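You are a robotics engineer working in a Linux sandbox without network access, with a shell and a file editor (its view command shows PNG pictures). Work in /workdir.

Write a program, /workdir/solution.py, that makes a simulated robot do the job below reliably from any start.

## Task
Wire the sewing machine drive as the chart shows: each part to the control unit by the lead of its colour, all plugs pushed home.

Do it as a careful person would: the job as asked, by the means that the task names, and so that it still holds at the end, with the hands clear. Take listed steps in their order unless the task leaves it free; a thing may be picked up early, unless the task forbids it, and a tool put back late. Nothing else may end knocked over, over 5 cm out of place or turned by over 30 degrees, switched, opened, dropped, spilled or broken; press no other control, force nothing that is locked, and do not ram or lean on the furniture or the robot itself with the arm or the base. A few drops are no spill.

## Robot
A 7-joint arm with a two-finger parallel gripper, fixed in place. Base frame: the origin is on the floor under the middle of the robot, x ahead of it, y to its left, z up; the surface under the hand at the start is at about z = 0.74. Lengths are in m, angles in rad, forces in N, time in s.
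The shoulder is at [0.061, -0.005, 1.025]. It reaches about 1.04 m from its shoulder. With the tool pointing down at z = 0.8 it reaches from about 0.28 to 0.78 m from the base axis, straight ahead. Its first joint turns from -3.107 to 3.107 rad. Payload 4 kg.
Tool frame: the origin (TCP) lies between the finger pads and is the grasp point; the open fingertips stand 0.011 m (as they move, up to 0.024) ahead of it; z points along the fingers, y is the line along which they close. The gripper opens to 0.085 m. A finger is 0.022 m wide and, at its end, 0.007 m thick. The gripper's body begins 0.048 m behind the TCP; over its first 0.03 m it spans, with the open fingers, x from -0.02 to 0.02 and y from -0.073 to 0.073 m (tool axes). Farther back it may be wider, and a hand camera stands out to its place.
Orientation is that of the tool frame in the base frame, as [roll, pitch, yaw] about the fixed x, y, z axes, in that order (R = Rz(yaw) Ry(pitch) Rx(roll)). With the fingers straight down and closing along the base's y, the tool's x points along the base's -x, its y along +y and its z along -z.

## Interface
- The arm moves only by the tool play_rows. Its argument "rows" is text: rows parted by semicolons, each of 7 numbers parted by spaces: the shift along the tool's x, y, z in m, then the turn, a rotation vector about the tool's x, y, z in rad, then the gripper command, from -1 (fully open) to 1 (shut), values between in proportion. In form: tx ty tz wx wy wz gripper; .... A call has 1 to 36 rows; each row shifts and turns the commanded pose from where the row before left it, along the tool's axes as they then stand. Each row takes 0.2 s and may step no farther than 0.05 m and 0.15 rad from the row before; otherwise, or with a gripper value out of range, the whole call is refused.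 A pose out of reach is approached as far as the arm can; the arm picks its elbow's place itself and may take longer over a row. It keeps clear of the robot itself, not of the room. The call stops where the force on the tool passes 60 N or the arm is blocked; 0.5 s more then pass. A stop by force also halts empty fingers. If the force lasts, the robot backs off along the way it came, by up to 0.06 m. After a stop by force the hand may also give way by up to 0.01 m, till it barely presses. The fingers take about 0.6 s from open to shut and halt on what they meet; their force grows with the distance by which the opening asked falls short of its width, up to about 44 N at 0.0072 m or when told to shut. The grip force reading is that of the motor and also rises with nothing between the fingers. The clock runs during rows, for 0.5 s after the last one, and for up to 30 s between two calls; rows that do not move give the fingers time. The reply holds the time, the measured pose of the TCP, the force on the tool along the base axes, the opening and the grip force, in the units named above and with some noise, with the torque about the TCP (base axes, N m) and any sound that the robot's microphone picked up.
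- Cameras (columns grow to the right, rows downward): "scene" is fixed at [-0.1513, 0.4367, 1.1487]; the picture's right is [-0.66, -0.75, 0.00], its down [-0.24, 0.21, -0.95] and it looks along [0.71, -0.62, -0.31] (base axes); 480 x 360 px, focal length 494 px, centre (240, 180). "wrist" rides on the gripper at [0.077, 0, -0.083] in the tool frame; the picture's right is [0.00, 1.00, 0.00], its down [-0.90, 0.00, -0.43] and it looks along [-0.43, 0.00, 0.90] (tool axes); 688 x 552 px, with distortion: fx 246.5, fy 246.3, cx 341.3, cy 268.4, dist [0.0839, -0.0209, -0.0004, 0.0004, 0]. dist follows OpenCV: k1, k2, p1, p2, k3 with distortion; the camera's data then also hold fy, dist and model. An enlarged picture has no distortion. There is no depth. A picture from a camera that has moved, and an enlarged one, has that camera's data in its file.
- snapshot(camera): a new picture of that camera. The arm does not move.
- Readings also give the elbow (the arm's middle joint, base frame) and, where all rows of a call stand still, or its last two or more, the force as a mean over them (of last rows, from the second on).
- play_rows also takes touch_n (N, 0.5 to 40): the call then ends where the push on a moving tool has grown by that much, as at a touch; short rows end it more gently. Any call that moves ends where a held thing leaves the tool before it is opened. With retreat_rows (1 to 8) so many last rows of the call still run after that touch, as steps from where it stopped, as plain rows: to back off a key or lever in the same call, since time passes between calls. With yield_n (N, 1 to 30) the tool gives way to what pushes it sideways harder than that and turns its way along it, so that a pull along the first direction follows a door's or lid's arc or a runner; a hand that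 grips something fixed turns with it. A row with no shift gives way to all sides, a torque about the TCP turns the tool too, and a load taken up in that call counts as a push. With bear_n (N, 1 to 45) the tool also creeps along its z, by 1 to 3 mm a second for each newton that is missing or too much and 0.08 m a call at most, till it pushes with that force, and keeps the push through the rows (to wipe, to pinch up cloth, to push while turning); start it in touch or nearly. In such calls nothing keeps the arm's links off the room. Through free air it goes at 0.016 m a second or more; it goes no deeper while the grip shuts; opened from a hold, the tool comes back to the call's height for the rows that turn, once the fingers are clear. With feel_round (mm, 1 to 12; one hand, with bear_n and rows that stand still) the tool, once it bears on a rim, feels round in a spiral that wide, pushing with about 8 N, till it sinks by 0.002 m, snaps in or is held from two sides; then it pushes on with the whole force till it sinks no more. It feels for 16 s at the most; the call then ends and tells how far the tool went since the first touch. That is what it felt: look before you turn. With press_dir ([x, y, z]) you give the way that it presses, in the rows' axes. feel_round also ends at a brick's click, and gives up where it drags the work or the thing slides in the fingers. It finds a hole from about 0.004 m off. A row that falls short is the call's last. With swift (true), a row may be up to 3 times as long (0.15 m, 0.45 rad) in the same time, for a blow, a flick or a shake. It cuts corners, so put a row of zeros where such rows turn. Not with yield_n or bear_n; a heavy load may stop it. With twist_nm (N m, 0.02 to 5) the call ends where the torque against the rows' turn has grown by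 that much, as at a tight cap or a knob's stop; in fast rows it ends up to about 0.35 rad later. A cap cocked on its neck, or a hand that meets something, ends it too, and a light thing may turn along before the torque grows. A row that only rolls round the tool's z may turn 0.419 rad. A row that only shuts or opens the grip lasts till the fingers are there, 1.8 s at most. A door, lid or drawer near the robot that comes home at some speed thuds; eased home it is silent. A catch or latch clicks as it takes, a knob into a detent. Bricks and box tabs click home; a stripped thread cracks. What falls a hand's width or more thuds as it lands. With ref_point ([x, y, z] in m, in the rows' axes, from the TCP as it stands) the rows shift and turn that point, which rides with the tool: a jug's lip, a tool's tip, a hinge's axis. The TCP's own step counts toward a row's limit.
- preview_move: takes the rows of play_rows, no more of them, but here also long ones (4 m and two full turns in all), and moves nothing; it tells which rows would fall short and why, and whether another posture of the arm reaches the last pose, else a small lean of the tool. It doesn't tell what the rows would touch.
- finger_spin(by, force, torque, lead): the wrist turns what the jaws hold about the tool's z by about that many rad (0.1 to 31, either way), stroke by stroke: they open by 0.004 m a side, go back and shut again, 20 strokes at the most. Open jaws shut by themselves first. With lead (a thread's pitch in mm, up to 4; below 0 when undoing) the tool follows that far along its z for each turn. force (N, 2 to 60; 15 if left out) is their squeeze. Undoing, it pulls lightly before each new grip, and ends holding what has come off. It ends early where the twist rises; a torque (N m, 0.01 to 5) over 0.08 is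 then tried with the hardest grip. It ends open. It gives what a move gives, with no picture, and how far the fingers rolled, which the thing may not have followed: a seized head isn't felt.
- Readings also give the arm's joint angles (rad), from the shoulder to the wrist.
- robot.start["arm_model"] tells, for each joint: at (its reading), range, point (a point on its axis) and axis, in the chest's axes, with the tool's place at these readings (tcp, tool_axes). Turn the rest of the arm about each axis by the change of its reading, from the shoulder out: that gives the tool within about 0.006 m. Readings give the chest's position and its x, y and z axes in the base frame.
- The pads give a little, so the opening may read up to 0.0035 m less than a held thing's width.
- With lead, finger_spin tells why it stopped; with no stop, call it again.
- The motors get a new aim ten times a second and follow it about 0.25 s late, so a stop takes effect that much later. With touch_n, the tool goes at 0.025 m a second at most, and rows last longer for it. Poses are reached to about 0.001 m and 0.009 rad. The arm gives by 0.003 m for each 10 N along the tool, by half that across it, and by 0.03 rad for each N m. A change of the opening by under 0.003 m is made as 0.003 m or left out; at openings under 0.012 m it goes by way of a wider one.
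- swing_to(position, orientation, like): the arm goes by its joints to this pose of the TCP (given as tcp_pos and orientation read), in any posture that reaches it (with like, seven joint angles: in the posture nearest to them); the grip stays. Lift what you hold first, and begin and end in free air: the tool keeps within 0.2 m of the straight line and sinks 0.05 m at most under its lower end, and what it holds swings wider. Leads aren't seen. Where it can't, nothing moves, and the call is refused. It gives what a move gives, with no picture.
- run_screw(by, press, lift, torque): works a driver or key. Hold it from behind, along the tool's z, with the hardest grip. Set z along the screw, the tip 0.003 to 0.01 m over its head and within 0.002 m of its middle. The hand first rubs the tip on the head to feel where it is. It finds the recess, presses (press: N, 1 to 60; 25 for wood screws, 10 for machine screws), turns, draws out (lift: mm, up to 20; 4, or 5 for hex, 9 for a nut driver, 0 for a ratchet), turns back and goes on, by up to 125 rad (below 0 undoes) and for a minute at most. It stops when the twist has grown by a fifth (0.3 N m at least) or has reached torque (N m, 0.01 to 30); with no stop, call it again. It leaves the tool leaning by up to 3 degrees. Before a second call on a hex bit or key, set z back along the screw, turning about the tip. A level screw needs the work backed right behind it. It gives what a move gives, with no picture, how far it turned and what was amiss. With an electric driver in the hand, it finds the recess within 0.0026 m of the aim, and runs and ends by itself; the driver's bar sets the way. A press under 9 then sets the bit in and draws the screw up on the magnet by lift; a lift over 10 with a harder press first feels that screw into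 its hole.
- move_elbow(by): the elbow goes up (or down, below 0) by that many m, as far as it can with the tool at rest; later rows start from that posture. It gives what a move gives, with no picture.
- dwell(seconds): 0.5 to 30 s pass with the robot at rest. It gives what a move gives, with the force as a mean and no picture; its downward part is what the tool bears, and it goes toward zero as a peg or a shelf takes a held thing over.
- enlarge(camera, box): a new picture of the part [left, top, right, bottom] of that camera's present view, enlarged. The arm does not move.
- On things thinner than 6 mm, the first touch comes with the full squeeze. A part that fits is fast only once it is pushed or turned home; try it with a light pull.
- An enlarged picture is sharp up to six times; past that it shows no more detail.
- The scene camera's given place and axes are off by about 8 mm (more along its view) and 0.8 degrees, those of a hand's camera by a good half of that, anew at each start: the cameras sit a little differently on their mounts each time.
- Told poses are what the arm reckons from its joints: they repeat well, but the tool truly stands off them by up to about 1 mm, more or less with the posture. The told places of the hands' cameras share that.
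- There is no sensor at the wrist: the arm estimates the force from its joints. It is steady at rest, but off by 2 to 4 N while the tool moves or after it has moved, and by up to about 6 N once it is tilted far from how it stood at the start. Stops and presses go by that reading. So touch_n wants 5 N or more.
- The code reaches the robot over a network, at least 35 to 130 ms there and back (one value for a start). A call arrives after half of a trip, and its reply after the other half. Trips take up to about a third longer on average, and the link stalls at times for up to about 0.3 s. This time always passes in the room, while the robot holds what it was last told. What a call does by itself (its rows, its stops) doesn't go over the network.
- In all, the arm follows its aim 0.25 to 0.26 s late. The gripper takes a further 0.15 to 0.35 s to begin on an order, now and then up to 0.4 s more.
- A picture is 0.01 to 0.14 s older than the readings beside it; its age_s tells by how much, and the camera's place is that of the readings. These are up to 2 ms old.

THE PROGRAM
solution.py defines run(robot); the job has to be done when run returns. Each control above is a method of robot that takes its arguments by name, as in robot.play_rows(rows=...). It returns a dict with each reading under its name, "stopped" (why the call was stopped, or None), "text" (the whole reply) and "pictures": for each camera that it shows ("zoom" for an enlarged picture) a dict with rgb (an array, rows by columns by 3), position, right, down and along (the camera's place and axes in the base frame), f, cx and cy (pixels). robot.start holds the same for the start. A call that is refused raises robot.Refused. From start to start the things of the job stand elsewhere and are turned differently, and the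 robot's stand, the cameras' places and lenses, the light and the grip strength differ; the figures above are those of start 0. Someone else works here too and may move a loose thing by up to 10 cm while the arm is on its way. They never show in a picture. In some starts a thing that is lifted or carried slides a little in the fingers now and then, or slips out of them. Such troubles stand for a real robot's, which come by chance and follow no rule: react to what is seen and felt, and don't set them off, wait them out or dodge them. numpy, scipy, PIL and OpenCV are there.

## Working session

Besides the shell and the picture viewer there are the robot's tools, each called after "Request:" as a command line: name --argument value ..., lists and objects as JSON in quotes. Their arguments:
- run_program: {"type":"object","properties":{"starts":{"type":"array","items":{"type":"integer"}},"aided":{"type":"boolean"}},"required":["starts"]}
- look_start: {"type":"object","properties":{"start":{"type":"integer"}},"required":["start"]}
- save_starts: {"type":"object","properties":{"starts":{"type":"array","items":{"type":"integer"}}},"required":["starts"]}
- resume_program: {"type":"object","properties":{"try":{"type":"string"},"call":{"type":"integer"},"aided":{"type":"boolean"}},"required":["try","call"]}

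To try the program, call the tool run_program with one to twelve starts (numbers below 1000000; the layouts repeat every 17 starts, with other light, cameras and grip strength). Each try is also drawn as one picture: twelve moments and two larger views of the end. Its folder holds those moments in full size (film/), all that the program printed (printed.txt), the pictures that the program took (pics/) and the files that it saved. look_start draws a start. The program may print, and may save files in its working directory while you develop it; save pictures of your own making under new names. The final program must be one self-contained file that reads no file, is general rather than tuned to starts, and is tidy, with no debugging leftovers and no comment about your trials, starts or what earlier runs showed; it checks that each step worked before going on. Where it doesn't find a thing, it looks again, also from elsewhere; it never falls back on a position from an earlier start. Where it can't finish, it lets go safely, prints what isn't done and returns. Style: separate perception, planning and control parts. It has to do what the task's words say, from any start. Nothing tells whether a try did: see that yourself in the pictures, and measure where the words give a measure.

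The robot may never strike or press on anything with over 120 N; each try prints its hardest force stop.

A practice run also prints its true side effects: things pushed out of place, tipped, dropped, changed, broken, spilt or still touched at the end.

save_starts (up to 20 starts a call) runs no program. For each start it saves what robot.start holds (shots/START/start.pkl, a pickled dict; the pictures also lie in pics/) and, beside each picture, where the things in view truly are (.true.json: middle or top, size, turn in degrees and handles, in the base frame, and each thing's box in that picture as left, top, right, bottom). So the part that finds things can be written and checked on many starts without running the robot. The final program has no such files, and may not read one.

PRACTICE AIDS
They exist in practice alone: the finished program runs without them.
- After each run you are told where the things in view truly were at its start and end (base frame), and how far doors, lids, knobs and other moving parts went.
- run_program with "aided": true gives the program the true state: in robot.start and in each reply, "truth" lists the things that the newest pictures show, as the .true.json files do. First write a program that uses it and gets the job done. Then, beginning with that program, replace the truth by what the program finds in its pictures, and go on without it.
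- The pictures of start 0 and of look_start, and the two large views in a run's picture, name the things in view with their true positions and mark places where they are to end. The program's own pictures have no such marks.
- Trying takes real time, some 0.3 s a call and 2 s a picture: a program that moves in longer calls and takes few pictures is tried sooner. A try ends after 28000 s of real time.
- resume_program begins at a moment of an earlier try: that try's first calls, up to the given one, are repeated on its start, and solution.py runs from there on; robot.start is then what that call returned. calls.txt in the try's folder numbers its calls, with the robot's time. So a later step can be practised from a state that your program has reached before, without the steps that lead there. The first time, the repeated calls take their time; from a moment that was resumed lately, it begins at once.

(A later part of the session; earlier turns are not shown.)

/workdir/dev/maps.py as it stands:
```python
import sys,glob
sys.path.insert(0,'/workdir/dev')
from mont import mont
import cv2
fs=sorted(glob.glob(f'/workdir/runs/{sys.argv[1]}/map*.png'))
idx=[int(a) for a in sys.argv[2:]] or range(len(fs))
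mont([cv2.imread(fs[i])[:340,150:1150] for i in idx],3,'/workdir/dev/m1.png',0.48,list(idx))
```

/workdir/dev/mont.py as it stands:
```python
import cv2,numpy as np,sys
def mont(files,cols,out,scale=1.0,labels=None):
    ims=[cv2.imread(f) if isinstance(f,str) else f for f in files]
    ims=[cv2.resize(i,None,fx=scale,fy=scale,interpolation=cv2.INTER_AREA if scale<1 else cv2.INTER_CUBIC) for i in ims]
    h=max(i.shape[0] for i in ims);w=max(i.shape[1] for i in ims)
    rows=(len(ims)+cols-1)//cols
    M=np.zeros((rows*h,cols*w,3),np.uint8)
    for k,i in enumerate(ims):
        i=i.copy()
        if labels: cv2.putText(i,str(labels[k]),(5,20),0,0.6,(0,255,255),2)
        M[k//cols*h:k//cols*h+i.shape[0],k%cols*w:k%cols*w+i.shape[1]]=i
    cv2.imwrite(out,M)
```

```bash
cd /workdir; python dev/brief.py $(ls runs | grep ^025) | cut -c1-200
```

```text
== 025_start11
m0 p25 green-u g144 F27s 0.3 |
m1 p33 green-p IND129 put POSTURE
m2 p38 green-p IND110 put POSTURE
m3 p43 green-p g0 F29s 0.1 |
m4 p51 red-p IND130 put
m5 p56 red-p g96 feel F25 4.7 F29 B5.9s 0.3 |
m6 p65 red-u g1 F32s 0.2 |
m7 p73 blue-u IND24 put
m8 p79 blue-u g0 slide 0.04 low F31s -0.0 |
m9 p87 blue-p g1 low F30s 0.2 |
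m10 p95 yellow-u g66 low F30s 0.4 |
m11 p103 yellow-p IND4 put STOP(changed by as much as was aske)
m12 p109 yellow-p IND6 put STOP(changed by as much as was aske)
m13 p115 yellow-p IND10 put
m14 p121 yellow-p IND18 put STOP(changed by as much as was aske)
m15 p127 yellow-p IND144 [p128]!something is in the fingers'
m16 p132 yellow-p [p132]!the plug is no longer where 
m17 p136 yellow-p IND199 [p137]!something is in the fingers'
m18 p141 yellow-p IND161 put
m19 p146 white-u IND28 put
m20 p152 yellow-p IND142 put POSTURE
m21 p157 white-u IND4 put
m22 p163 yellow-p IND134 put POSTURE
m23 p168 white-p g5 slide 0.04 low STOP(changed by as much as was aske) [p171]!changed by as much as was as put
m24 p175 yellow-p IND208 put
m25 p180 white-p g0 feel F22 5.6 F41 B8.5s 0.3? |
m26 p189 white-u meas0.18 IND21 [p191]!the fingers closed to 0.0 mm
m27 p195 white-u meas0.12 IND30 [p197]!the fingers closed to 0.0 mm
m28 p201 white-u meas0.14 IND26 [p203]!the fingers closed to 0.4 mm POSTURE
m29 p207 white-u IND37 [p209]!the fingers closed to 0.0 mm
m30 p213 white-u IND76 [p215]!the fingers closed to 0.0 mm
m31 p219 white-u meas0.44 IND33 [p221]!the fingers closed to 0.0 mm
m32 p225 white-u g69 slide 0.04 low feel F32 4.2 F48 B7.6 3.2 F49 B8.5 3.2 F50 B7.6 3.3 F31 B7.6 3.4 F33 B7.9 3.5 |
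m33 p238 yellow-p IND121 put
m34 p243 yellow-p IND146 put POSTURE
m35 p248 yellow-p IND110 slide 0.04 put POSTURE
m36 p253 yellow-p IND110 put POSTURE
m37 p258 yellow-p IND189 put STOP(changed by as much as was ask ) POSTURE
m38 p263 yellow-p IND142 slide 0.04 put
m39 p268 yellow-p g107 slide 0.04 low F30s 0.5 | 1.2? STOP(the arm was blocked) B7.9 0.8? | 0.7 F40 B8.5 1.1 F33 B7.9 1.1 F39 B7.9 1.2 | 0.5 | 1.4 F50 B8.5 0.5 | 6.7 F38 B7.9s 0.8 | 0.9 F48 B7.9 0.1 |
== 025_start12
m0 p25 white-u g2 F32s 0.2 |
m1 p33 white-p g0 F27s 0.1 |
m2 p41 green-u IND27 put
m3 p47 green-p g39 F31s 0.0 |
m4 p55 green-u IND189 put
m5 p60 green-u g0 F26s 0.3 |
m6 p68 blue-p g9 F31s 0.4 |
m7 p76 blue-u g0 F28s 0.1 |
m8 p84 red-p [p86]!no way to grip the cable
m9 p90 red-p IND48 put
m10 p96 red-u g2 slide -0.03 low F22s 0.2 |
m11 p104 red-p IND91 put STOP(changed by as much as was aske)
m12 p110 red-p [p110]!the plug is no longer where 
m13 p114 red-p [p114]!the plug is no longer where 
m14 p118 red-p [p118]!the plug is no longer where 
m15 p122 red-p [p122]!the plug is no longer where 
m16 p126 red-p [p126]!the plug is no longer where 
m17 p130 red-p [p130]!the plug is no longer where 
m18 p134 red-p [p134]!the plug is no longer where 
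m19 p138 yellow-u IND21 put
m20 p144 red-p [p144]!the plug is no longer where 
m21 p148 yellow-p g48 low F32s 0.7 |
m22 p156 yellow-u IND38 put
m23 p160 yellow-u IND19 [p160]!the fingers closed to 0.9 mm
m24 p164 yellow-u IND23 [p164]!the fingers closed to 0.0 mm
m25 p168 yellow-u IND31 [p168]!the fingers closed to 0.0 mm
m26 p172 yellow-u IND14 put STOP(changed by as much as was aske)
m27 p176 yellow-u IND33 put STOP(changed by as much as was aske)
m28 p180 red-p [p180]!the plug is no longer where 
m29 p184 yellow-u IND37 [p184]!the fingers closed to 0.3 mm
m30 p188 red-p [p188]!the plug is no longer where 
m31 p192 yellow-u IND28 [p192]!the fingers closed to 0.3 mm
m32 p196 red-p [p196]!the plug is no longer where 
m33 p200 yellow-u IND22 put STOP(changed by as much as was aske)
m34 p204 red-p [p204]!the plug is no longer where 
m35 p208 yellow-u IND43 [p208]!the fingers closed to 0.9 mm
m36 p212 red-p [p212]!the plug is no longer where 
m37 p216 yellow-u IND38 put STOP(changed by as much as was aske)
m38 p220 red-p [p220]!the plug is no longer where 
m39 p224 yellow-u IND40 [p224]!the fingers closed to 0.3 mm
m40 p228 red-p [p228]!the plug is no longer where 
m41 p232 yellow-u IND23 put STOP(changed by as much as was aske)
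m42 p236 red-p [p236]!the plug is no longer where 
m43 p240 yellow-u IND25 put STOP(changed by as much as was aske)
m44 p244 red-p [p244]!the plug is no longer where 
m45 p248 yellow-u IND30 put STOP(changed by as much as was aske)
m46 p252 red-p [p252]!the plug is no longer where 
m47 p256 yellow-u IND42 put STOP(changed by as much as was aske)
m48 p260 red-p [p260]!the plug is no longer where 
m49 p264 yellow-u IND38 [p264]!the fingers closed to 0.3 mm
== 025_start16
m0 p25 red-p IND130 put
m1 p30 red-p g0 F28s 0.2 |
m2 p38 red-u g0 F28s 0.3 |
m3 p46 white-u IND28 put
m4 p52 white-u IND3 put
m5 p58 white-u g0 feel F32s 0.2 |
m6 p66 white-p g113 F26s 0.6 |
m7 p74 green-u g214 [p75]!something is in the fingers'
m8 p79 green-u g86 low F34s 0.5 |
m9 p87 green-p g1 low F31s 0.3 |
m10 p95 blue-p g0 F31s 0.3 |
m11 p103 blue-u g0 F26s 0.1 |
m12 p111 yellow-p g0 low F31s 0.8 F51 B7.7 0.4 |
m13 p120 yellow-u g121 [p121]!the fingers closed to 3.3 mm
m14 p125 yellow-u IND13 put
m15 p131 yellow-u g62 F32s 0.6 | 0.7 | 0.5 | 0.5 | 0.2 | 1.2 F52 B7.9 0.3 | 0.5 | 0.1 | 0.3 | 0.3 | 0.4 |
== 025_start5
m0 p37 green-u g64 F39s 0.3 |
m1 p45 green-p IND3 put
m2 p51 green-p g0 F31s -0.1 |
m3 p59 white-u [p61]!no way to grip the cable
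m4 p65 white-u IND150 [p67]!the fingers closed to 13.2 m
m5 p71 red-p IND33 put
m6 p77 red-p IND133 put
m7 p82 white-p IND158 put
m8 p87 white-p meas0.49 IND139 slide 0.04 put
m9 p92 blue-p g6 F29s 0.1 |
m10 p100 blue-u g0 F26s 0.1 |
m11 p108 red-u g8 F28s 0.3 |
m12 p116 red-p g1 F29s -0.1 |
m13 p124 yellow-u g0 slide 0.04 low F35s 0.3 |
m14 p132 yellow-p g1 low F30s 0.4 |
m15 p140 white-p meas0.43 IND173 put
m16 p145 white-u IND15 put
m17 p151 white-p g30 slide 0.04 low [p154]held0.30,6.7,-10 [p154]!the plug isn't in the finger put
m18 p158 white-u g38 slide 0.04 STOP(it sank and bears again, or is) feel F33s 0.3 |
m19 p166 white-p g0 low F27s 0.2 | 0.1 | -0.0 | 0.4 | 0.3 | 0.2 | 0.3 | 0.5 | 0.3 | 0.4 | 0.2 |
== 025_start8
m0 p25 red-p g0 F28s 0.1 |
m1 p33 red-u g0 F28s 0.2 |
m2 p41 white-u g0 F32s 0.5 |
m3 p49 white-p g47 slide 0.04 F30s 0.3 |
m4 p57 green-u g78 low F38s 0.3 |
m5 p65 green-p g208 low [p68]held0.52,4.1,-1 [p68]!the plug isn't in the finger put
m6 p72 green-p g0 low F42s 0.1 |
m7 p80 blue-p g0 low F28s 0.3 |
m8 p88 blue-u IND3 put
m9 p94 blue-u g14 slide -0.03 F25s 0.2 |
m10 p102 yellow-u g165 [p103]!something is in the fingers'
m11 p107 yellow-u g15 [p108]!something is in the fingers'
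m12 p112 yellow-p g0 low F30s 0.6 |
m13 p120 yellow-u g43 F25s 0.4 | 0.9 F44 B8.5 1.5 F30 B7.5 1.4 | 0.4 | 0.4 | 0.3 | 1.2 STOP(changed by as much as was aske) 1.5 STOP(the arm was blocked) B8.0 1.6 F49 B8.5 1.4 F25 B8.5 1.5 | 0.4 | -0.
== 025_start9
m0 p25 blue-u g4 F22s 0.0 |
m1 p33 blue-p g0 F35s 0.1 |
m2 p41 green-u g63 F29s 0.1 |
m3 p49 green-p g0 F33s 0.1 |
m4 p57 red-p [p59]!no way to grip the cable
m5 p63 red-p IND19 put
m6 p69 red-u g11 [p72]held0.37,0.0,1 STOP(it sank and bears again, or is) feel F32s 0.5 |
m7 p77 red-p g18 F28s 0.4 |
m8 p85 yellow-u g0 low F28s 0.4 |
m9 p93 yellow-p g0 low F29s 0.4 |
m10 p101 white-u IND23 put
m11 p107 white-u g20 low F31 7.4 F45 B7.6s 1.0 |
m12 p116 white-p g0 slide 0.04 low [p119]held0.37,0.6,1 F26s 0.3 | 0.3 | 0.4 | 0.4 | 0.5 | 0.5 | 0.3 | 0.2 | 0.3 | 0.1 | 0.2 |
```

```bash
cd /workdir && python dev/maps.py 025_start12 0 2 4 8 9 10 11 12 19 20 22 23 27 35 49
```

```text
(no output)
```

View /workdir/dev/m1.png

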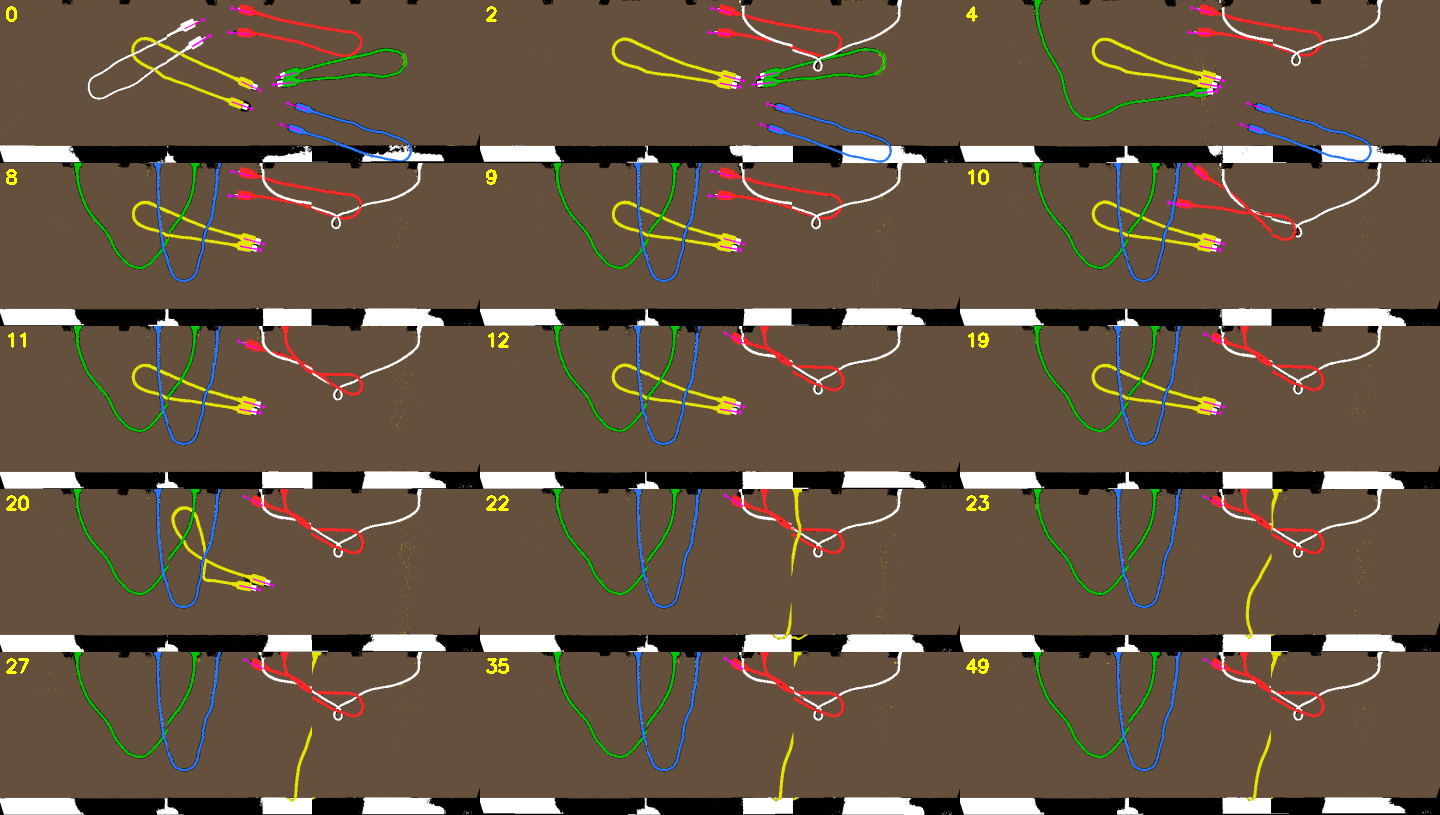

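```bash
cd /workdir && python dev/maps.py 025_start11 0 1 2 4 7 10 11 12 14 15 18 20 23 26 29 33 35 38; grep -A9 "map 11$" runs/025_start11/log.txt | cut -c1-250; grep "^survey" runs/025_start11/log.txt | sed -n '2p;3p;19p;21p;23p;34,39p' | cut -c1-200 | sed 's/\[-\?[0-9]\..*//'; grep "grasp cost 1[0-9][0-9] direct False" -A3 runs/025_start11/log.txt | grep "grasp\|put" | tail -12 | cut -c1-120
```

```text
   map 11
   order yellow white {'blue': {'red', 'yellow'}, 'yellow': {'blue'}, 'white': {'blue', 'green'}, 'red': {'blue'}}
STEP ('yellow', 'part')
      [pic 103]
      [pic 104]
   measure yellow [0.84 0.84 0.59 0.43 0.55 0.56 0.44 0.44] [0.5861 0.3046 0.7457] [-0.1  0.3 58.5]
      [pic 105]
   grasp cost 4 direct False open 18 tilt [ 0.  0. -0.] down [ 0. -2. -0.] [0.  0.6 0.3]
   width 2.3
   put down at [-165.   77.    6.] -11
survey t=135 g[(-185,-160,-73)] b[(-241,30,114),(-199,52,117)] y[(-141,28,-64),(-100,49,-64)] w[(-17,127,-98),(-50,135,-94)] r[(-55,-55,82),(-101,-48,84)] 
survey t=173 g[(-172,-105,-74)] b[(-191,60,108),(-201,42,98)] y[(-142,28,-64),(-101,49,-65)] w[(-17,128,-97),(-49,135,-94)] r[(-56,-54,82),(-102,-48,84)] 
survey t=1052 y[(-102,-68,-74)] w[(-18,127,-99),(-48,134,-97)] 
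survey t=1142 y[(-149,-86,-90)] w[(-29,162,-58),(-65,169,-45)] 
survey t=1237 y[(-164,-102,-93)] w[(-106,81,-44),(-22,89,-47)] 
survey t=1905 y[(-156,-106,-88)] 
survey t=1949 y[(-170,-113,-97)] 
survey t=1992 y[(-133,-109,-81)] 
survey t=2054 y[(-104,-166,-66)] 
survey t=2114 y[(-89,-99,-57)] 
survey t=2180 y[(-107,-107,-66)] 
   grasp cost 121 direct False open 23 tilt [  0. -16.   0.] down [ 1.  3. -1.] [0.2 0.4 0.4]
   put down at [-199. -106.    6.] -92
   grasp cost 146 direct False open 28 tilt [ -0. -15.  -0.] down [-1. -1.  0.] [-0.3 -0.2  0.1]
   put down at [-127. -117.    6.] -92
   grasp cost 110 direct False open 23 tilt [  0. -17.   0.] down [ 2.  1. -2.] [-0.7 -0.9  0.2]
   put down at [-102. -181.    6.] -81
   grasp cost 110 direct False open 23 tilt [ -0. -18.  -0.] down [-0.  2.  0.] [-0.5  1.  -0. ]
   put down at [ -95. -101.    6.] -66
   grasp cost 189 direct False open 19 tilt [ -0. -18.  -0.] down [-2.  4.  4.] [0.9 3.  3.7]
   put down at [-129. -106.    6.] -61
   grasp cost 142 direct False open 30 tilt [ -0. -16.   0.] down [ 1. -1.  2.] [-0.   0.2  0.4]
   put down at [-129. -175.    6.] -67
```

View /workdir/dev/m1.png

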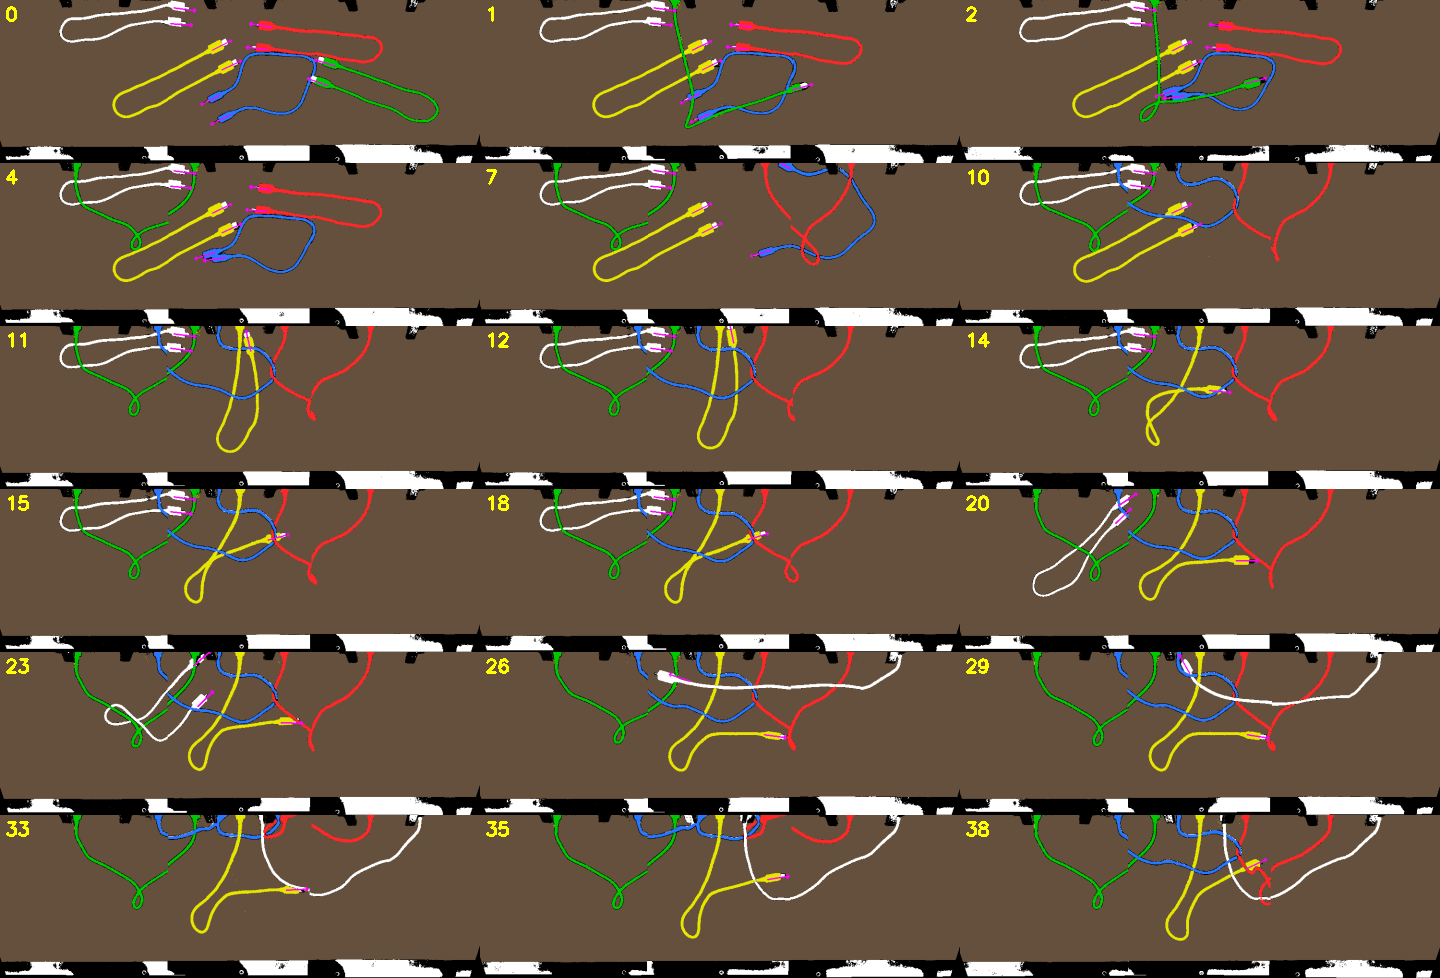

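```bash
cd /workdir && wc -l src/*.py && cat src/a_base.py && cat src/c_plan.py
```

```text
  142 src/a_base.py
   89 src/b1_view.py
  153 src/b2_labels.py
  334 src/b3_plugs.py
  333 src/c_plan.py
  158 src/d_arm.py
   71 src/e1_sockets.py
  350 src/e2_job.py
 1630 total
"""Wires the sewing machine drive: each part to the control unit by the lead of its colour.

The hand camera does all the seeing. It is first calibrated on the socket labels. Then, lead by
lead, a plug is found, gripped, measured in the fingers, pushed home and checked.
"""
from contextlib import suppress
from dataclasses import dataclass
from functools import cache, cached_property
from itertools import combinations, permutations, product

import cv2
import numpy as np
from scipy.ndimage import gaussian_filter, gaussian_filter1d
from scipy.optimize import least_squares
from scipy.sparse.csgraph import dijkstra, minimum_spanning_tree
from scipy.spatial.transform import Rotation

# --------------------------------------------------------------------------------------------
# The robot and the things of the job (m, rad, N)
# --------------------------------------------------------------------------------------------

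UP = np.array([0.0, 0.0, 1.0])
TABLE_Z = 0.74
FULL_OPENING = 0.085
SHOULDER, SHOULDER_Z = np.array([0.06, 0.0]), 1.025
HAND_LENGTH, WRIST_REACH = 0.31, (0.245, 0.725)
CAMERA_PLACE = np.array([0.077, 0.0, -0.083])
CAMERA_AXES = np.array([[0.0, 1.0, 0.0], [-0.9031, 0.0, -0.4295], [-0.4295, 0.0, 0.9031]]).T

COLOURS = ("green", "blue", "yellow", "white", "red")
SOCKET_HEIGHT = 0.042
LABEL_SIZE = np.array([0.0322, 0.0262])
BODY_LENGTH, BODY_HEIGHT, CORNER_RADIUS = 0.028, 0.013, 0.002
BODY_WIDTH = {"green": 0.016, "blue": 0.013, "yellow": 0.016, "white": 0.013, "red": 0.013}
FLAT_TIPPED = ("green", "yellow")
TIP_LENGTH = {"green": 0.013, "blue": 0.014, "yellow": 0.013, "white": 0.010, "red": 0.010}
CONE_LENGTH, CONE_RADII = 0.010, (0.0045, 0.003)
HOME_GAP = 0.0007
CABLE_WIDTH, CABLE_LENGTH, CABLE_SPAN = 0.0045, 0.47, 0.38


class Setback(Exception):
    """A step didn't work out. The hand lets go and the table is looked at anew."""


# --------------------------------------------------------------------------------------------
# Geometry
# --------------------------------------------------------------------------------------------

def direction(heading):
    return np.array([np.cos(heading), np.sin(heading), 0.0])


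def wrap(angle, period=2 * np.pi):
    return (angle + period / 2) % period - period / 2


def turn(rotation_vector):
    return Rotation.from_rotvec(rotation_vector).as_matrix()


def turn_between(a, b):
    """The rotation vector, in the axes of a, that takes the orientation a to b."""
    return Rotation.from_matrix(a.T @ b).as_rotvec()


def azimuth(point):
    return np.arctan2(point[1] - SHOULDER[1], point[0] - SHOULDER[0])


@dataclass
class Pose:
    """A frame: its origin and its axes (as columns) in a parent frame."""
    p: np.ndarray
    R: np.ndarray

    def __matmul__(self, other):
        return Pose(self.p + self.R @ other.p, self.R @ other.R)

    def inverse(self):
        return Pose(-self.R.T @ self.p, self.R.T)

    def to_parent(self, points):
        return self.p + np.asarray(points) @ self.R.T

    def to_local(self, points):
        return (np.asarray(points) - self.p) @ self.R

    def shifted(self, shift):
        return Pose(self.p + shift, self.R)

    def nudged(self, change):
        """Shifted and turned along its own axes by a vector of six."""
        return self @ Pose(change[:3], turn(change[3:6]))

    @property
    def heading(self):
        return np.arctan2(self.R[1, 0], self.R[0, 0])

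    @property
    def roll(self):
        return np.arctan2(self.R[2, 1], self.R[2, 2])

    def rolled(self, angle):
        return Pose(self.p, self.R @ turn([angle, 0, 0]))


def level_pose(point, heading):
    return Pose(np.array(point, float), turn(UP * heading))


def tool_axes(heading, lean=0.0, roll=0.0):
    """Fingers down and leaning towards the heading, with the camera behind them."""
    return turn(UP * heading) @ turn([roll, 0, 0]) @ turn([0, np.pi - lean, 0])


def ramp(values, low, high):
    return np.clip((values - low) / (high - low), 0, 1)


def winding(heading, point):
    """How far the wrist is from the middle of its range when the tool has this heading at this point."""
    return wrap(heading - azimuth(point) - np.radians(25))


def heading_and_tilt(pose):
    """Splits a tool pose into the heading that the wrist has wound to and the tilt after it."""
    upright = pose.R @ tool_axes(0).T
    _, _, z, w = Rotation.from_matrix(upright).as_quat()
    heading = azimuth(pose.p) + np.radians(25) + winding(2 * np.arctan2(z, w), pose.p)
    return heading, turn_between(turn(UP * heading), upright)


def steps_between(start, end, stride):
    """Poses on the straight way to the end; the wrist takes the way round that it is able to."""
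    (h0, t0), (h1, t1) = heading_and_tilt(start), heading_and_tilt(end)
    angle = np.hypot(h1 - h0, np.linalg.norm(t1 - t0))
    count = max(1, int(np.ceil(max(np.linalg.norm(end.p - start.p) / stride, angle / 0.13))))
    return [Pose(start.p + s * (end.p - start.p),
                 turn(UP * (h0 + s * (h1 - h0))) @ turn(t0 + s * (t1 - t0)) @ tool_axes(0))
            for s in np.arange(1, count + 1) / count]


# --------------------------------------------------------------------------------------------
# Planning: where the hand may be and where it looks from
#
# The row's frame lies on the table under the middle of the control unit's face.
# --------------------------------------------------------------------------------------------

LEAN = np.radians(15)
IN_HAND = Pose(np.array([-0.002, 0.0, 0.021]), tool_axes(0, LEAN).T)
PUSHING_TILTS = np.radians([(50, 0), (38, 0), (30, -14), (30, 14), (20, 0)])
CALIBRATION_VIEWS = [(0, 20, 0, 0.27), (-35, 20, 0, 0.25), (-20, 30, 15, 0.21), (0, 5, 25, 0.24),
                     (0, 33, 0, 0.22), (0, 5, -25, 0.24), (20, 30, -15, 0.21), (35, 20, 0, 0.25)]


def hand_points(opening):
    """Corners of the fingers, the gripper's body and the camera, in the tool's frame."""
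    half = opening / 2
    boxes = [(-0.011, 0.011, half + 0.007, 0.024), (-0.011, 0.011, half + 0.013, 0.008),
             (-0.012, 0.012, half + 0.027, -0.02), (-0.02, 0.02, half + 0.045, -0.048),
             (-0.02, 0.02, 0.073, -0.07), (-0.055, -0.033, 0.015, -0.085), (0.069, 0.097, 0.016, -0.085),
             (-0.038, 0.038, 0.038, -0.10), (-0.04, 0.08, 0.048, -0.14), (-0.045, 0.045, 0.045, -0.22)]
    return np.array([[x, side * y, z] for back, front, y, z in boxes for x in (back, front) for side in (-1, 1)])


def room_to_devices(tool, opening, row):
    """How far the hand stays in front of the devices, whose upper parts stand back."""
    depth, _, height = row.to_local(tool.to_parent(hand_points(opening))).T
    return np.min(np.interp(height, [0.095, 0.1, 0.15, 0.16, 0.28, 0.29], [0, 0.012, 0.012, 0.022, 0.022, 1]) - depth)


def meets_plugs(tool, opening, seated):
    """Whether the fingers or their knuckles would touch one of the plugs in the sockets."""
    spine = np.arange(-0.035, 0.02, 0.006)[:, None] * [1, 0, 0]
    x, y, z = tool.to_local(np.reshape([plug.to_parent(spine) for plug in seated], (-1, 3))).T
    reach = opening / 2 + np.interp(-z, [-0.024, -0.008, 0.02, 0.048], [0.007, 0.013, 0.027, 0.045])
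    return np.any((np.abs(x) < 0.021) & (np.abs(y) < reach + 0.009) & (z < 0.033))


def viewpoint(target, axes, distance, above_fingers=0.0):
    """The tool pose that puts the target at this distance, so many rad above the picture's middle."""
    sight = CAMERA_AXES @ [0, -np.sin(above_fingers), np.cos(above_fingers)]
    return Pose(target - axes @ (CAMERA_PLACE + distance * sight), axes)


def seated_pose(socket):
    return Pose(socket.to_parent([-BODY_LENGTH / 2, 0, 0]), socket.R)


def socket_viewpoint(socket):
    """Close to the pose in which the hand will hold the plug there, so that both share their errors."""
    return (seated_pose(socket) @ IN_HAND.inverse()).shifted(socket.R @ [-0.02, 0, 0.02])


def inserting_pose(colour, socket, held):
    """The tool pose that has the held plug home. A round tip lets the hand roll to reach a far socket."""
    rolls = [0] if colour in FLAT_TIPPED else np.radians([0, 6, -6, 12, -12, 18, -18])
    tools = [seated_pose(socket).rolled(roll) @ held.inverse() for roll in rolls]
    return min(tools, key=lambda tool: np.linalg.norm(out_of_reach(tool, 0.03)))


def pushing_pose(socket, gap, lean, roll):
    """The pose with the front corners of the fingers just behind a plug that stands out by the gap."""
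    axes = tool_axes(socket.heading, lean, roll)
    return Pose(socket.to_parent([-gap - BODY_LENGTH - 0.003, 0, 0]) - axes @ [-0.011, 0, 0.021], axes)


def at_height(tool, height):
    """The pose, raised so that the tool stands at least this high above the table."""
    return tool.shifted(UP * max(0, TABLE_Z + height - tool.p[2]))


def off_table(tool, opening):
    """The pose, drawn back along the fingers until they clear the table."""
    lacking = max(0, TABLE_Z + 0.001 - tool.to_parent(hand_points(opening))[:, 2].min())
    return tool.shifted(tool.R[:, 2] * lacking / tool.R[2, 2])


def survey_viewpoint(row, side):
    return kept_clear(viewpoint(row.to_parent([-0.17, side, 0]), tool_axes(row.heading), 0.34, 0.3), 0.03, row, 0.02)


def out_of_reach(tool, margin=0.0):
    """The level shift that would bring the wrist within the arm's reach."""
    wrist = tool.to_parent([0, 0, -HAND_LENGTH])
    outward = wrist[:2] - SHOULDER
    nearest, farthest = np.sqrt(np.maximum(np.add(WRIST_REACH, [margin, -margin]) ** 2 - (wrist[2] - SHOULDER_Z) ** 2, 0))
    radius = np.linalg.norm(outward)
    return np.append(outward * (np.clip(radius, nearest, farthest) / radius - 1), 0)


def overwound(tool):
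    """Whether the wrist is so near the end of its range that the next move might have to turn it right round."""
    return abs(winding(heading_and_tilt(tool)[0], tool.p)) > np.radians(165)


def kept_clear(tool, opening, row, margin):
    """The pose, drawn within the arm's reach and back from the devices."""
    tool = tool.shifted(out_of_reach(tool, margin))
    return tool.shifted(row.R[:, 0] * min(0, room_to_devices(tool, opening, row) - margin))


def clear_route(start, waypoints, opening, row):
    """The way through the waypoints, with a margin to all limits that narrows only at its ends."""
    poses = [start]
    for waypoint in waypoints:
        poses += steps_between(poses[-1], waypoint, 0.03)
    margins = [min(0.02, *(0.3 * np.linalg.norm(pose.p - end.p) for end in (start, poses[-1]))) for pose in poses]
    return [kept_clear(pose, opening, row, margin) for pose, margin in zip(poses[1:-1], margins[1:])] + poses[-1:]


def close_viewpoints(thing, lean, above_fingers, opening, row):
    """Poses to look at a thing on the table from, best first: those with the hand headed like it."""
    across = np.copysign(np.pi / 2, wrap(thing.heading - row.heading))
    choices = []
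    for rank, heading in enumerate((thing.heading, row.heading + across, row.heading - across, row.heading)):
        wanted = viewpoint(thing.p, tool_axes(heading, lean), 0.195, above_fingers)
        tool = kept_clear(wanted, opening, row, 0.008)
        choices.append((np.linalg.norm(tool.p - wanted.p) + 0.025 * rank + overwound(tool), tool))
    return [tool for _, tool in sorted(choices, key=lambda choice: choice[0])]


def on_leash(route, anchor, span):
    """The route, lowered or drawn in wherever the cable behind the hand wouldn't reach from the anchor."""
    def tail(tool):
        return (tool @ IN_HAND).to_parent([-0.045, 0, 0]) - anchor.to_parent([-0.045, 0, 0])

    span = max(span, *(np.linalg.norm(tail(end)[:2]) + 0.004 for end in (route[0], route[-1])))
    leashed = []
    for tool in route:
        reach = tail(tool)
        flat = min(np.linalg.norm(reach[:2]), span - 0.004)
        allowed = np.append(reach[:2] * flat / np.linalg.norm(reach[:2]), min(reach[2], np.sqrt(span ** 2 - flat ** 2)))
        leashed.append(tool.shifted(allowed - reach))
    return leashed


# --------------------------------------------------------------------------------------------
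# Planning: grips, and what to do next
# --------------------------------------------------------------------------------------------

@dataclass
class Grasp:
    thing: Pose
    tool: Pose
    opening: float
    cost: float
    fit_to_insert: bool
    askew: float


def obstruction(view, colour, plug=None):
    """How much each pixel is in the fingers' way: plugs more than cables, and most what lies on this plug."""
    layer = np.max(list(view.leads.values()), 0)
    size = int(0.009 * view.focal / (view.camera.p[2] - TABLE_Z))
    own = np.zeros(layer.shape, np.uint8)
    if plug is not None:
        tip = CORNERS * [TIP_LENGTH[colour] / 2, 0.006, 0.005] + [(BODY_LENGTH + TIP_LENGTH[colour]) / 2, 0, 0]
        for part in (*plug_surface(colour), tip):
            pixels = view.project(plug.to_parent(part * [1, 1.15, 1]))
            cv2.fillConvexPoly(own, cv2.convexHull(pixels.astype(np.int32)), 1)
    layer = layer * (1 - own)
    thick = cv2.morphologyEx(layer, cv2.MORPH_OPEN, disc(size))
    thick = cv2.dilate(thick, np.ones((size // 3, size // 3), np.uint8)) * layer
    foreign = np.max([view.leads[other] for other in HUES if other != colour], 0)
    return layer + 4 * thick, 4 * foreign * own


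def grasps_at(thing, width, axes, cost, view, obstacles, row, seated, fit_to_insert=False, askew=0.0, most_rise=0.0048):
    """The grips with the fingers so turned that are deep enough and free of the devices, priced by what lies under them."""
    deepest = Pose(thing.p - axes @ IN_HAND.p, axes)
    foot = level_pose(thing.p, thing.heading)
    beside, on_top = obstacles
    for gap, surcharge in ((0.005, 0), (0.0028, 10)):
        opening = width + 2 * gap
        tool = off_table(deepest, opening)
        if (tool.p[2] - deepest.p[2] < most_rise and room_to_devices(tool, opening, row) > 0.002
                and not meets_plugs(tool, opening, seated) and not out_of_reach(tool).any() and not overwound(tool)):
            strips = [(beside, sorted((side * (width / 2 + 0.001), side * (opening / 2 + 0.008)))) for side in (-1, 1)]
            clutter = sum(view.sample(level_grid(foot, (-0.013, 0.0135), sides, thing.p[2] - TABLE_Z), layer).sum()
                          for layer, sides in strips + [(on_top, (-width / 2, width / 2))])
            yield Grasp(thing, tool, opening, cost + surcharge + clutter, fit_to_insert, askew)


def own_roll(colour, plug):
    """How far the plug is rolled from the nearest attitude in which its socket takes it upright."""
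    return wrap(plug.roll, np.pi if colour in FLAT_TIPPED else np.pi / 2)


def width_across(colour, roll):
    return BODY_WIDTH[colour] * abs(np.cos(roll)) + BODY_HEIGHT * abs(np.sin(roll))


def plug_grasps(view, colour, plug, row, seated):
    """Ways to grip the plug. Only some of them let the hand put it into a socket."""
    pitch = np.clip(-np.arcsin(plug.R[2, 0]), -0.25, 0.25)
    obstacles = obstruction(view, colour, plug)
    grasps = []
    for about, lean, roll in product((0, np.pi), (LEAN, 0), np.radians([0, -11, 11, -22, 22])):
        axes = tool_axes(plug.heading + about, lean - pitch * np.cos(about), roll * np.cos(about))
        askew = own_roll(colour, plug.rolled(-roll))
        for shift in np.array([0, -3, -6, -9, -13, -17, 5, 10, 15]) / 1000:
            direct = about == 0 and lean == LEAN and -0.01 < shift <= 0 and (abs(askew) < 0.4 or colour not in FLAT_TIPPED)
            cost = 1500 * abs(shift) + 100 * abs(roll) + (0 if direct else 110 + 5 * about)
            spot = plug.shifted(shift * plug.R[:, 0])
            width = width_across(colour, askew)
            grasps += grasps_at(spot, width, axes, cost, view, obstacles, row, seated, direct, askew,
                                0.002 if abs(shift) > 0.014 else 0.0048)
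    return grasps


def roll_in_fingers(colour, askew, width):
    """The plug's roll against the pads, which may or may not have squared it. None if the width fits neither."""
    rolls = (0, askew) if abs(askew) > 0.3 else (0,)
    return next((roll for roll in rolls if -0.002 < width - width_across(colour, roll) < 0.0012), None)


def squared(held):
    """A plug's pose in the tool's frame once the pads have centred it and lined it up, without its roll."""
    x, _, z = IN_HAND.R.T @ held.R[:, 0]
    return Pose(held.p * [1, 0, 1], IN_HAND.R @ turn([0, -np.arctan2(z, x), 0]))


def ranked(grasps, failed):
    """Cost and grip, cheapest first. A grip costs more for each like it that has failed."""
    def cost(grasp):
        return grasp.cost + 100 * sum(np.linalg.norm(grasp.tool.p - tool.p) < 0.005
                                      and np.linalg.norm(turn_between(grasp.tool.R, tool.R)) < 0.15 for tool in failed)

    return sorted(((cost(grasp), grasp) for grasp in grasps), key=lambda item: item[0])


def righting_roll(colour, plug, row):
    """How to tip the hand so that a flat plug comes to lie flat. From its side it is tipped away from the devices."""
    roll = own_roll(colour, plug)
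    if colour not in FLAT_TIPPED or abs(roll) < 0.3:
        return 0.0
    return -0.9 * np.sign(plug.R[:, 0] @ row.R[:, 1]) if abs(roll) > 1.3 else np.clip(-roll, -0.9, 0.9)


def way_out(view, plug):
    """How far to slide the plug along itself before lifting it, so that no cable rides up on it."""
    layer = np.max(list(view.leads.values()), 0)

    def crossed(along):
        return all(view.sample(level_grid(level_pose(plug.p, plug.heading), along, sides, 0.01), layer).sum() > 8
                   for sides in ((-0.015, -0.011), (0.011, 0.015)))

    return -0.03 if crossed((0.01, 0.03)) else 0.04 if crossed((-0.045, -0.012)) else 0.0


def cable_tilts(spot):
    """The ways to hold the fingers astride a cable, and what each costs."""
    return [(tool_axes(spot.heading + about, lean), 5 * about + 100 * lean) for about in (0, np.pi) for lean in (0, LEAN, 2 * LEAN)]


def cable_hold(survey, colour, start, along, failed):
    """A place to grip the cable, about so far from the start (below 0: from its far end), and how far it is."""
    spots = [item for item in survey.cable(colour, start) if survey.row.to_local(item[0].p)[0] > survey.edge + 0.03]
    if along < 0:
        along += max((length for _, length in spots), default=0)

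    def cost(item):
        return abs(item[1] - along) + 0.1 * sum(np.linalg.norm((item[0].p - pose.p)[:2]) < 0.03 for pose in failed)

    for spot, length in sorted(spots, key=cost):
        if any(room_to_devices(Pose(spot.p + 0.023 * UP, axes), 0.018, survey.row) > 0.006 for axes, _ in cable_tilts(spot)):
            return spot, length
    raise Setback("no free stretch of the lead is in sight")


def cable_grasps(view, colour, around, row, seated):
    """Ways to grip the cable near a place."""
    obstacles = obstruction(view, colour)
    return [grasp for spot in cable_spots(view, colour, around) for axes, cost in cable_tilts(spot)
            for grasp in grasps_at(spot, CABLE_WIDTH + 0.003, axes, cost + 1000 * np.linalg.norm(spot.p - around.p),
                                   view, obstacles, row, seated, most_rise=0.01)]


def free_place(survey, plug, anchor, span, least_move=0.04):
    """A pose near by where the plug can lie with room for the fingers on both sides."""
    room = cv2.distanceTransform(survey.bare.astype(np.uint8), cv2.DIST_L2, 5) / 1000
    depth, side, _ = np.moveaxis(survey.row.to_local(survey.grid), -1, 0)
    away = np.linalg.norm(survey.grid[..., :2] - plug.p[:2], axis=2)
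    cost = (away + 6 * np.clip(0.035 - room, 0, None) + 3 * np.clip(least_move - away, 0, None)
            + 3 * np.clip(depth + np.clip(least_move + 0.03, 0.1, 0.17), 0, None) + 3 * np.clip(survey.edge + 0.1 - depth, 0, None)
            + 3 * np.clip(np.abs(side) - 0.36, 0, None))
    if anchor is not None:
        cost += 10 * np.clip(np.linalg.norm(survey.grid - anchor.to_parent([-0.045, 0, 0]), axis=2) - span, 0, None)
    place = survey.grid.reshape(-1, 3)[cost.argmin()]
    off = wrap(plug.heading - survey.row.heading)
    return level_pose([*place[:2], TABLE_Z + BODY_HEIGHT / 2], plug.heading - np.clip(off - np.clip(off, -1.6, 1.6), -0.8, 0.8))


def covering(sockets, colour, plugs):
    """How badly this lead, once it is wired, will lie on or between these plugs."""
    first, second = (socket for key, socket in sockets.items() if key[0] == colour)
    ends = np.array([first.to_parent([-0.038, 0, 0]), second.to_parent([-0.038, 0, 0])])
    depth = np.sqrt(CABLE_LENGTH ** 2 - np.sum((ends[1] - ends[0]) ** 2)) / 2.1
    share = np.linspace(0, 1, 60)[:, None]
    loop = (ends[0] + share * (ends[1] - ends[0]) - 4 * depth * share * (1 - share) * first.R[:, 0])[:, :2]
    loop = np.vstack([first.p[:2], loop, second.p[:2]]).astype(np.float32)
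    inside = np.array([cv2.pointPolygonTest(loop, plug.p[:2].tolist(), True) for plug in plugs])
    return np.sum(1 - ramp(np.abs(inside), 0.02, 0.06)) + (len(set(inside > 0)) == 2) + 0.1 * np.sum(inside > 0)


def next_lead(survey, sockets, filled, tries):
    """The lead to work on: one that is half done, else the first in the order with the least tangling."""
    empty = {colour: sum(key[0] == colour and key not in filled for key in sockets) for colour in COLOURS}
    waiting = [colour for colour in COLOURS if empty[colour]]
    harm = {(early, late): covering(sockets, early, survey.plugs[late]) + 1.5 * (late in survey.over[early])
            + 6 * (empty[late] < empty[early]) + 1.5 * max(0, tries[early] - tries[late] - 3)
            for early, late in permutations(waiting, 2)}
    order = min(permutations(waiting), key=lambda order: sum(harm[pair] for pair in combinations(order, 2)))
    log("   order", *order, {c: o for c, o in survey.over.items() if o})
    return order[0]


def next_plug(survey, sockets, empty, tries):
    """Which of a lead's empty sockets to fill next, and the plug to take for it if one is in sight.

    The inner plug goes first, unless the outer one could then be pushed off the table. The plugs
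    keep their left and right, and so the cable keeps its own bend.
    """
    row = survey.row
    plugs = sorted(survey.plugs[empty[0][0]], key=lambda plug: -row.to_local(plug.p)[0])
    if not plugs:
        return empty[0], None
    if len(plugs) == 1:
        return min(empty, key=lambda key: np.linalg.norm(sockets[key].p - plugs[0].p)), plugs[0]
    plug = plugs.pop((int(row.to_local(plugs[1].p)[0] < survey.edge + 0.105) + tries // 2) % 2)
    leftward = -plug.to_local(plugs[0].p)[1]
    return max(empty, key=lambda key: leftward * row.to_local(sockets[key].p)[1]), plug
```

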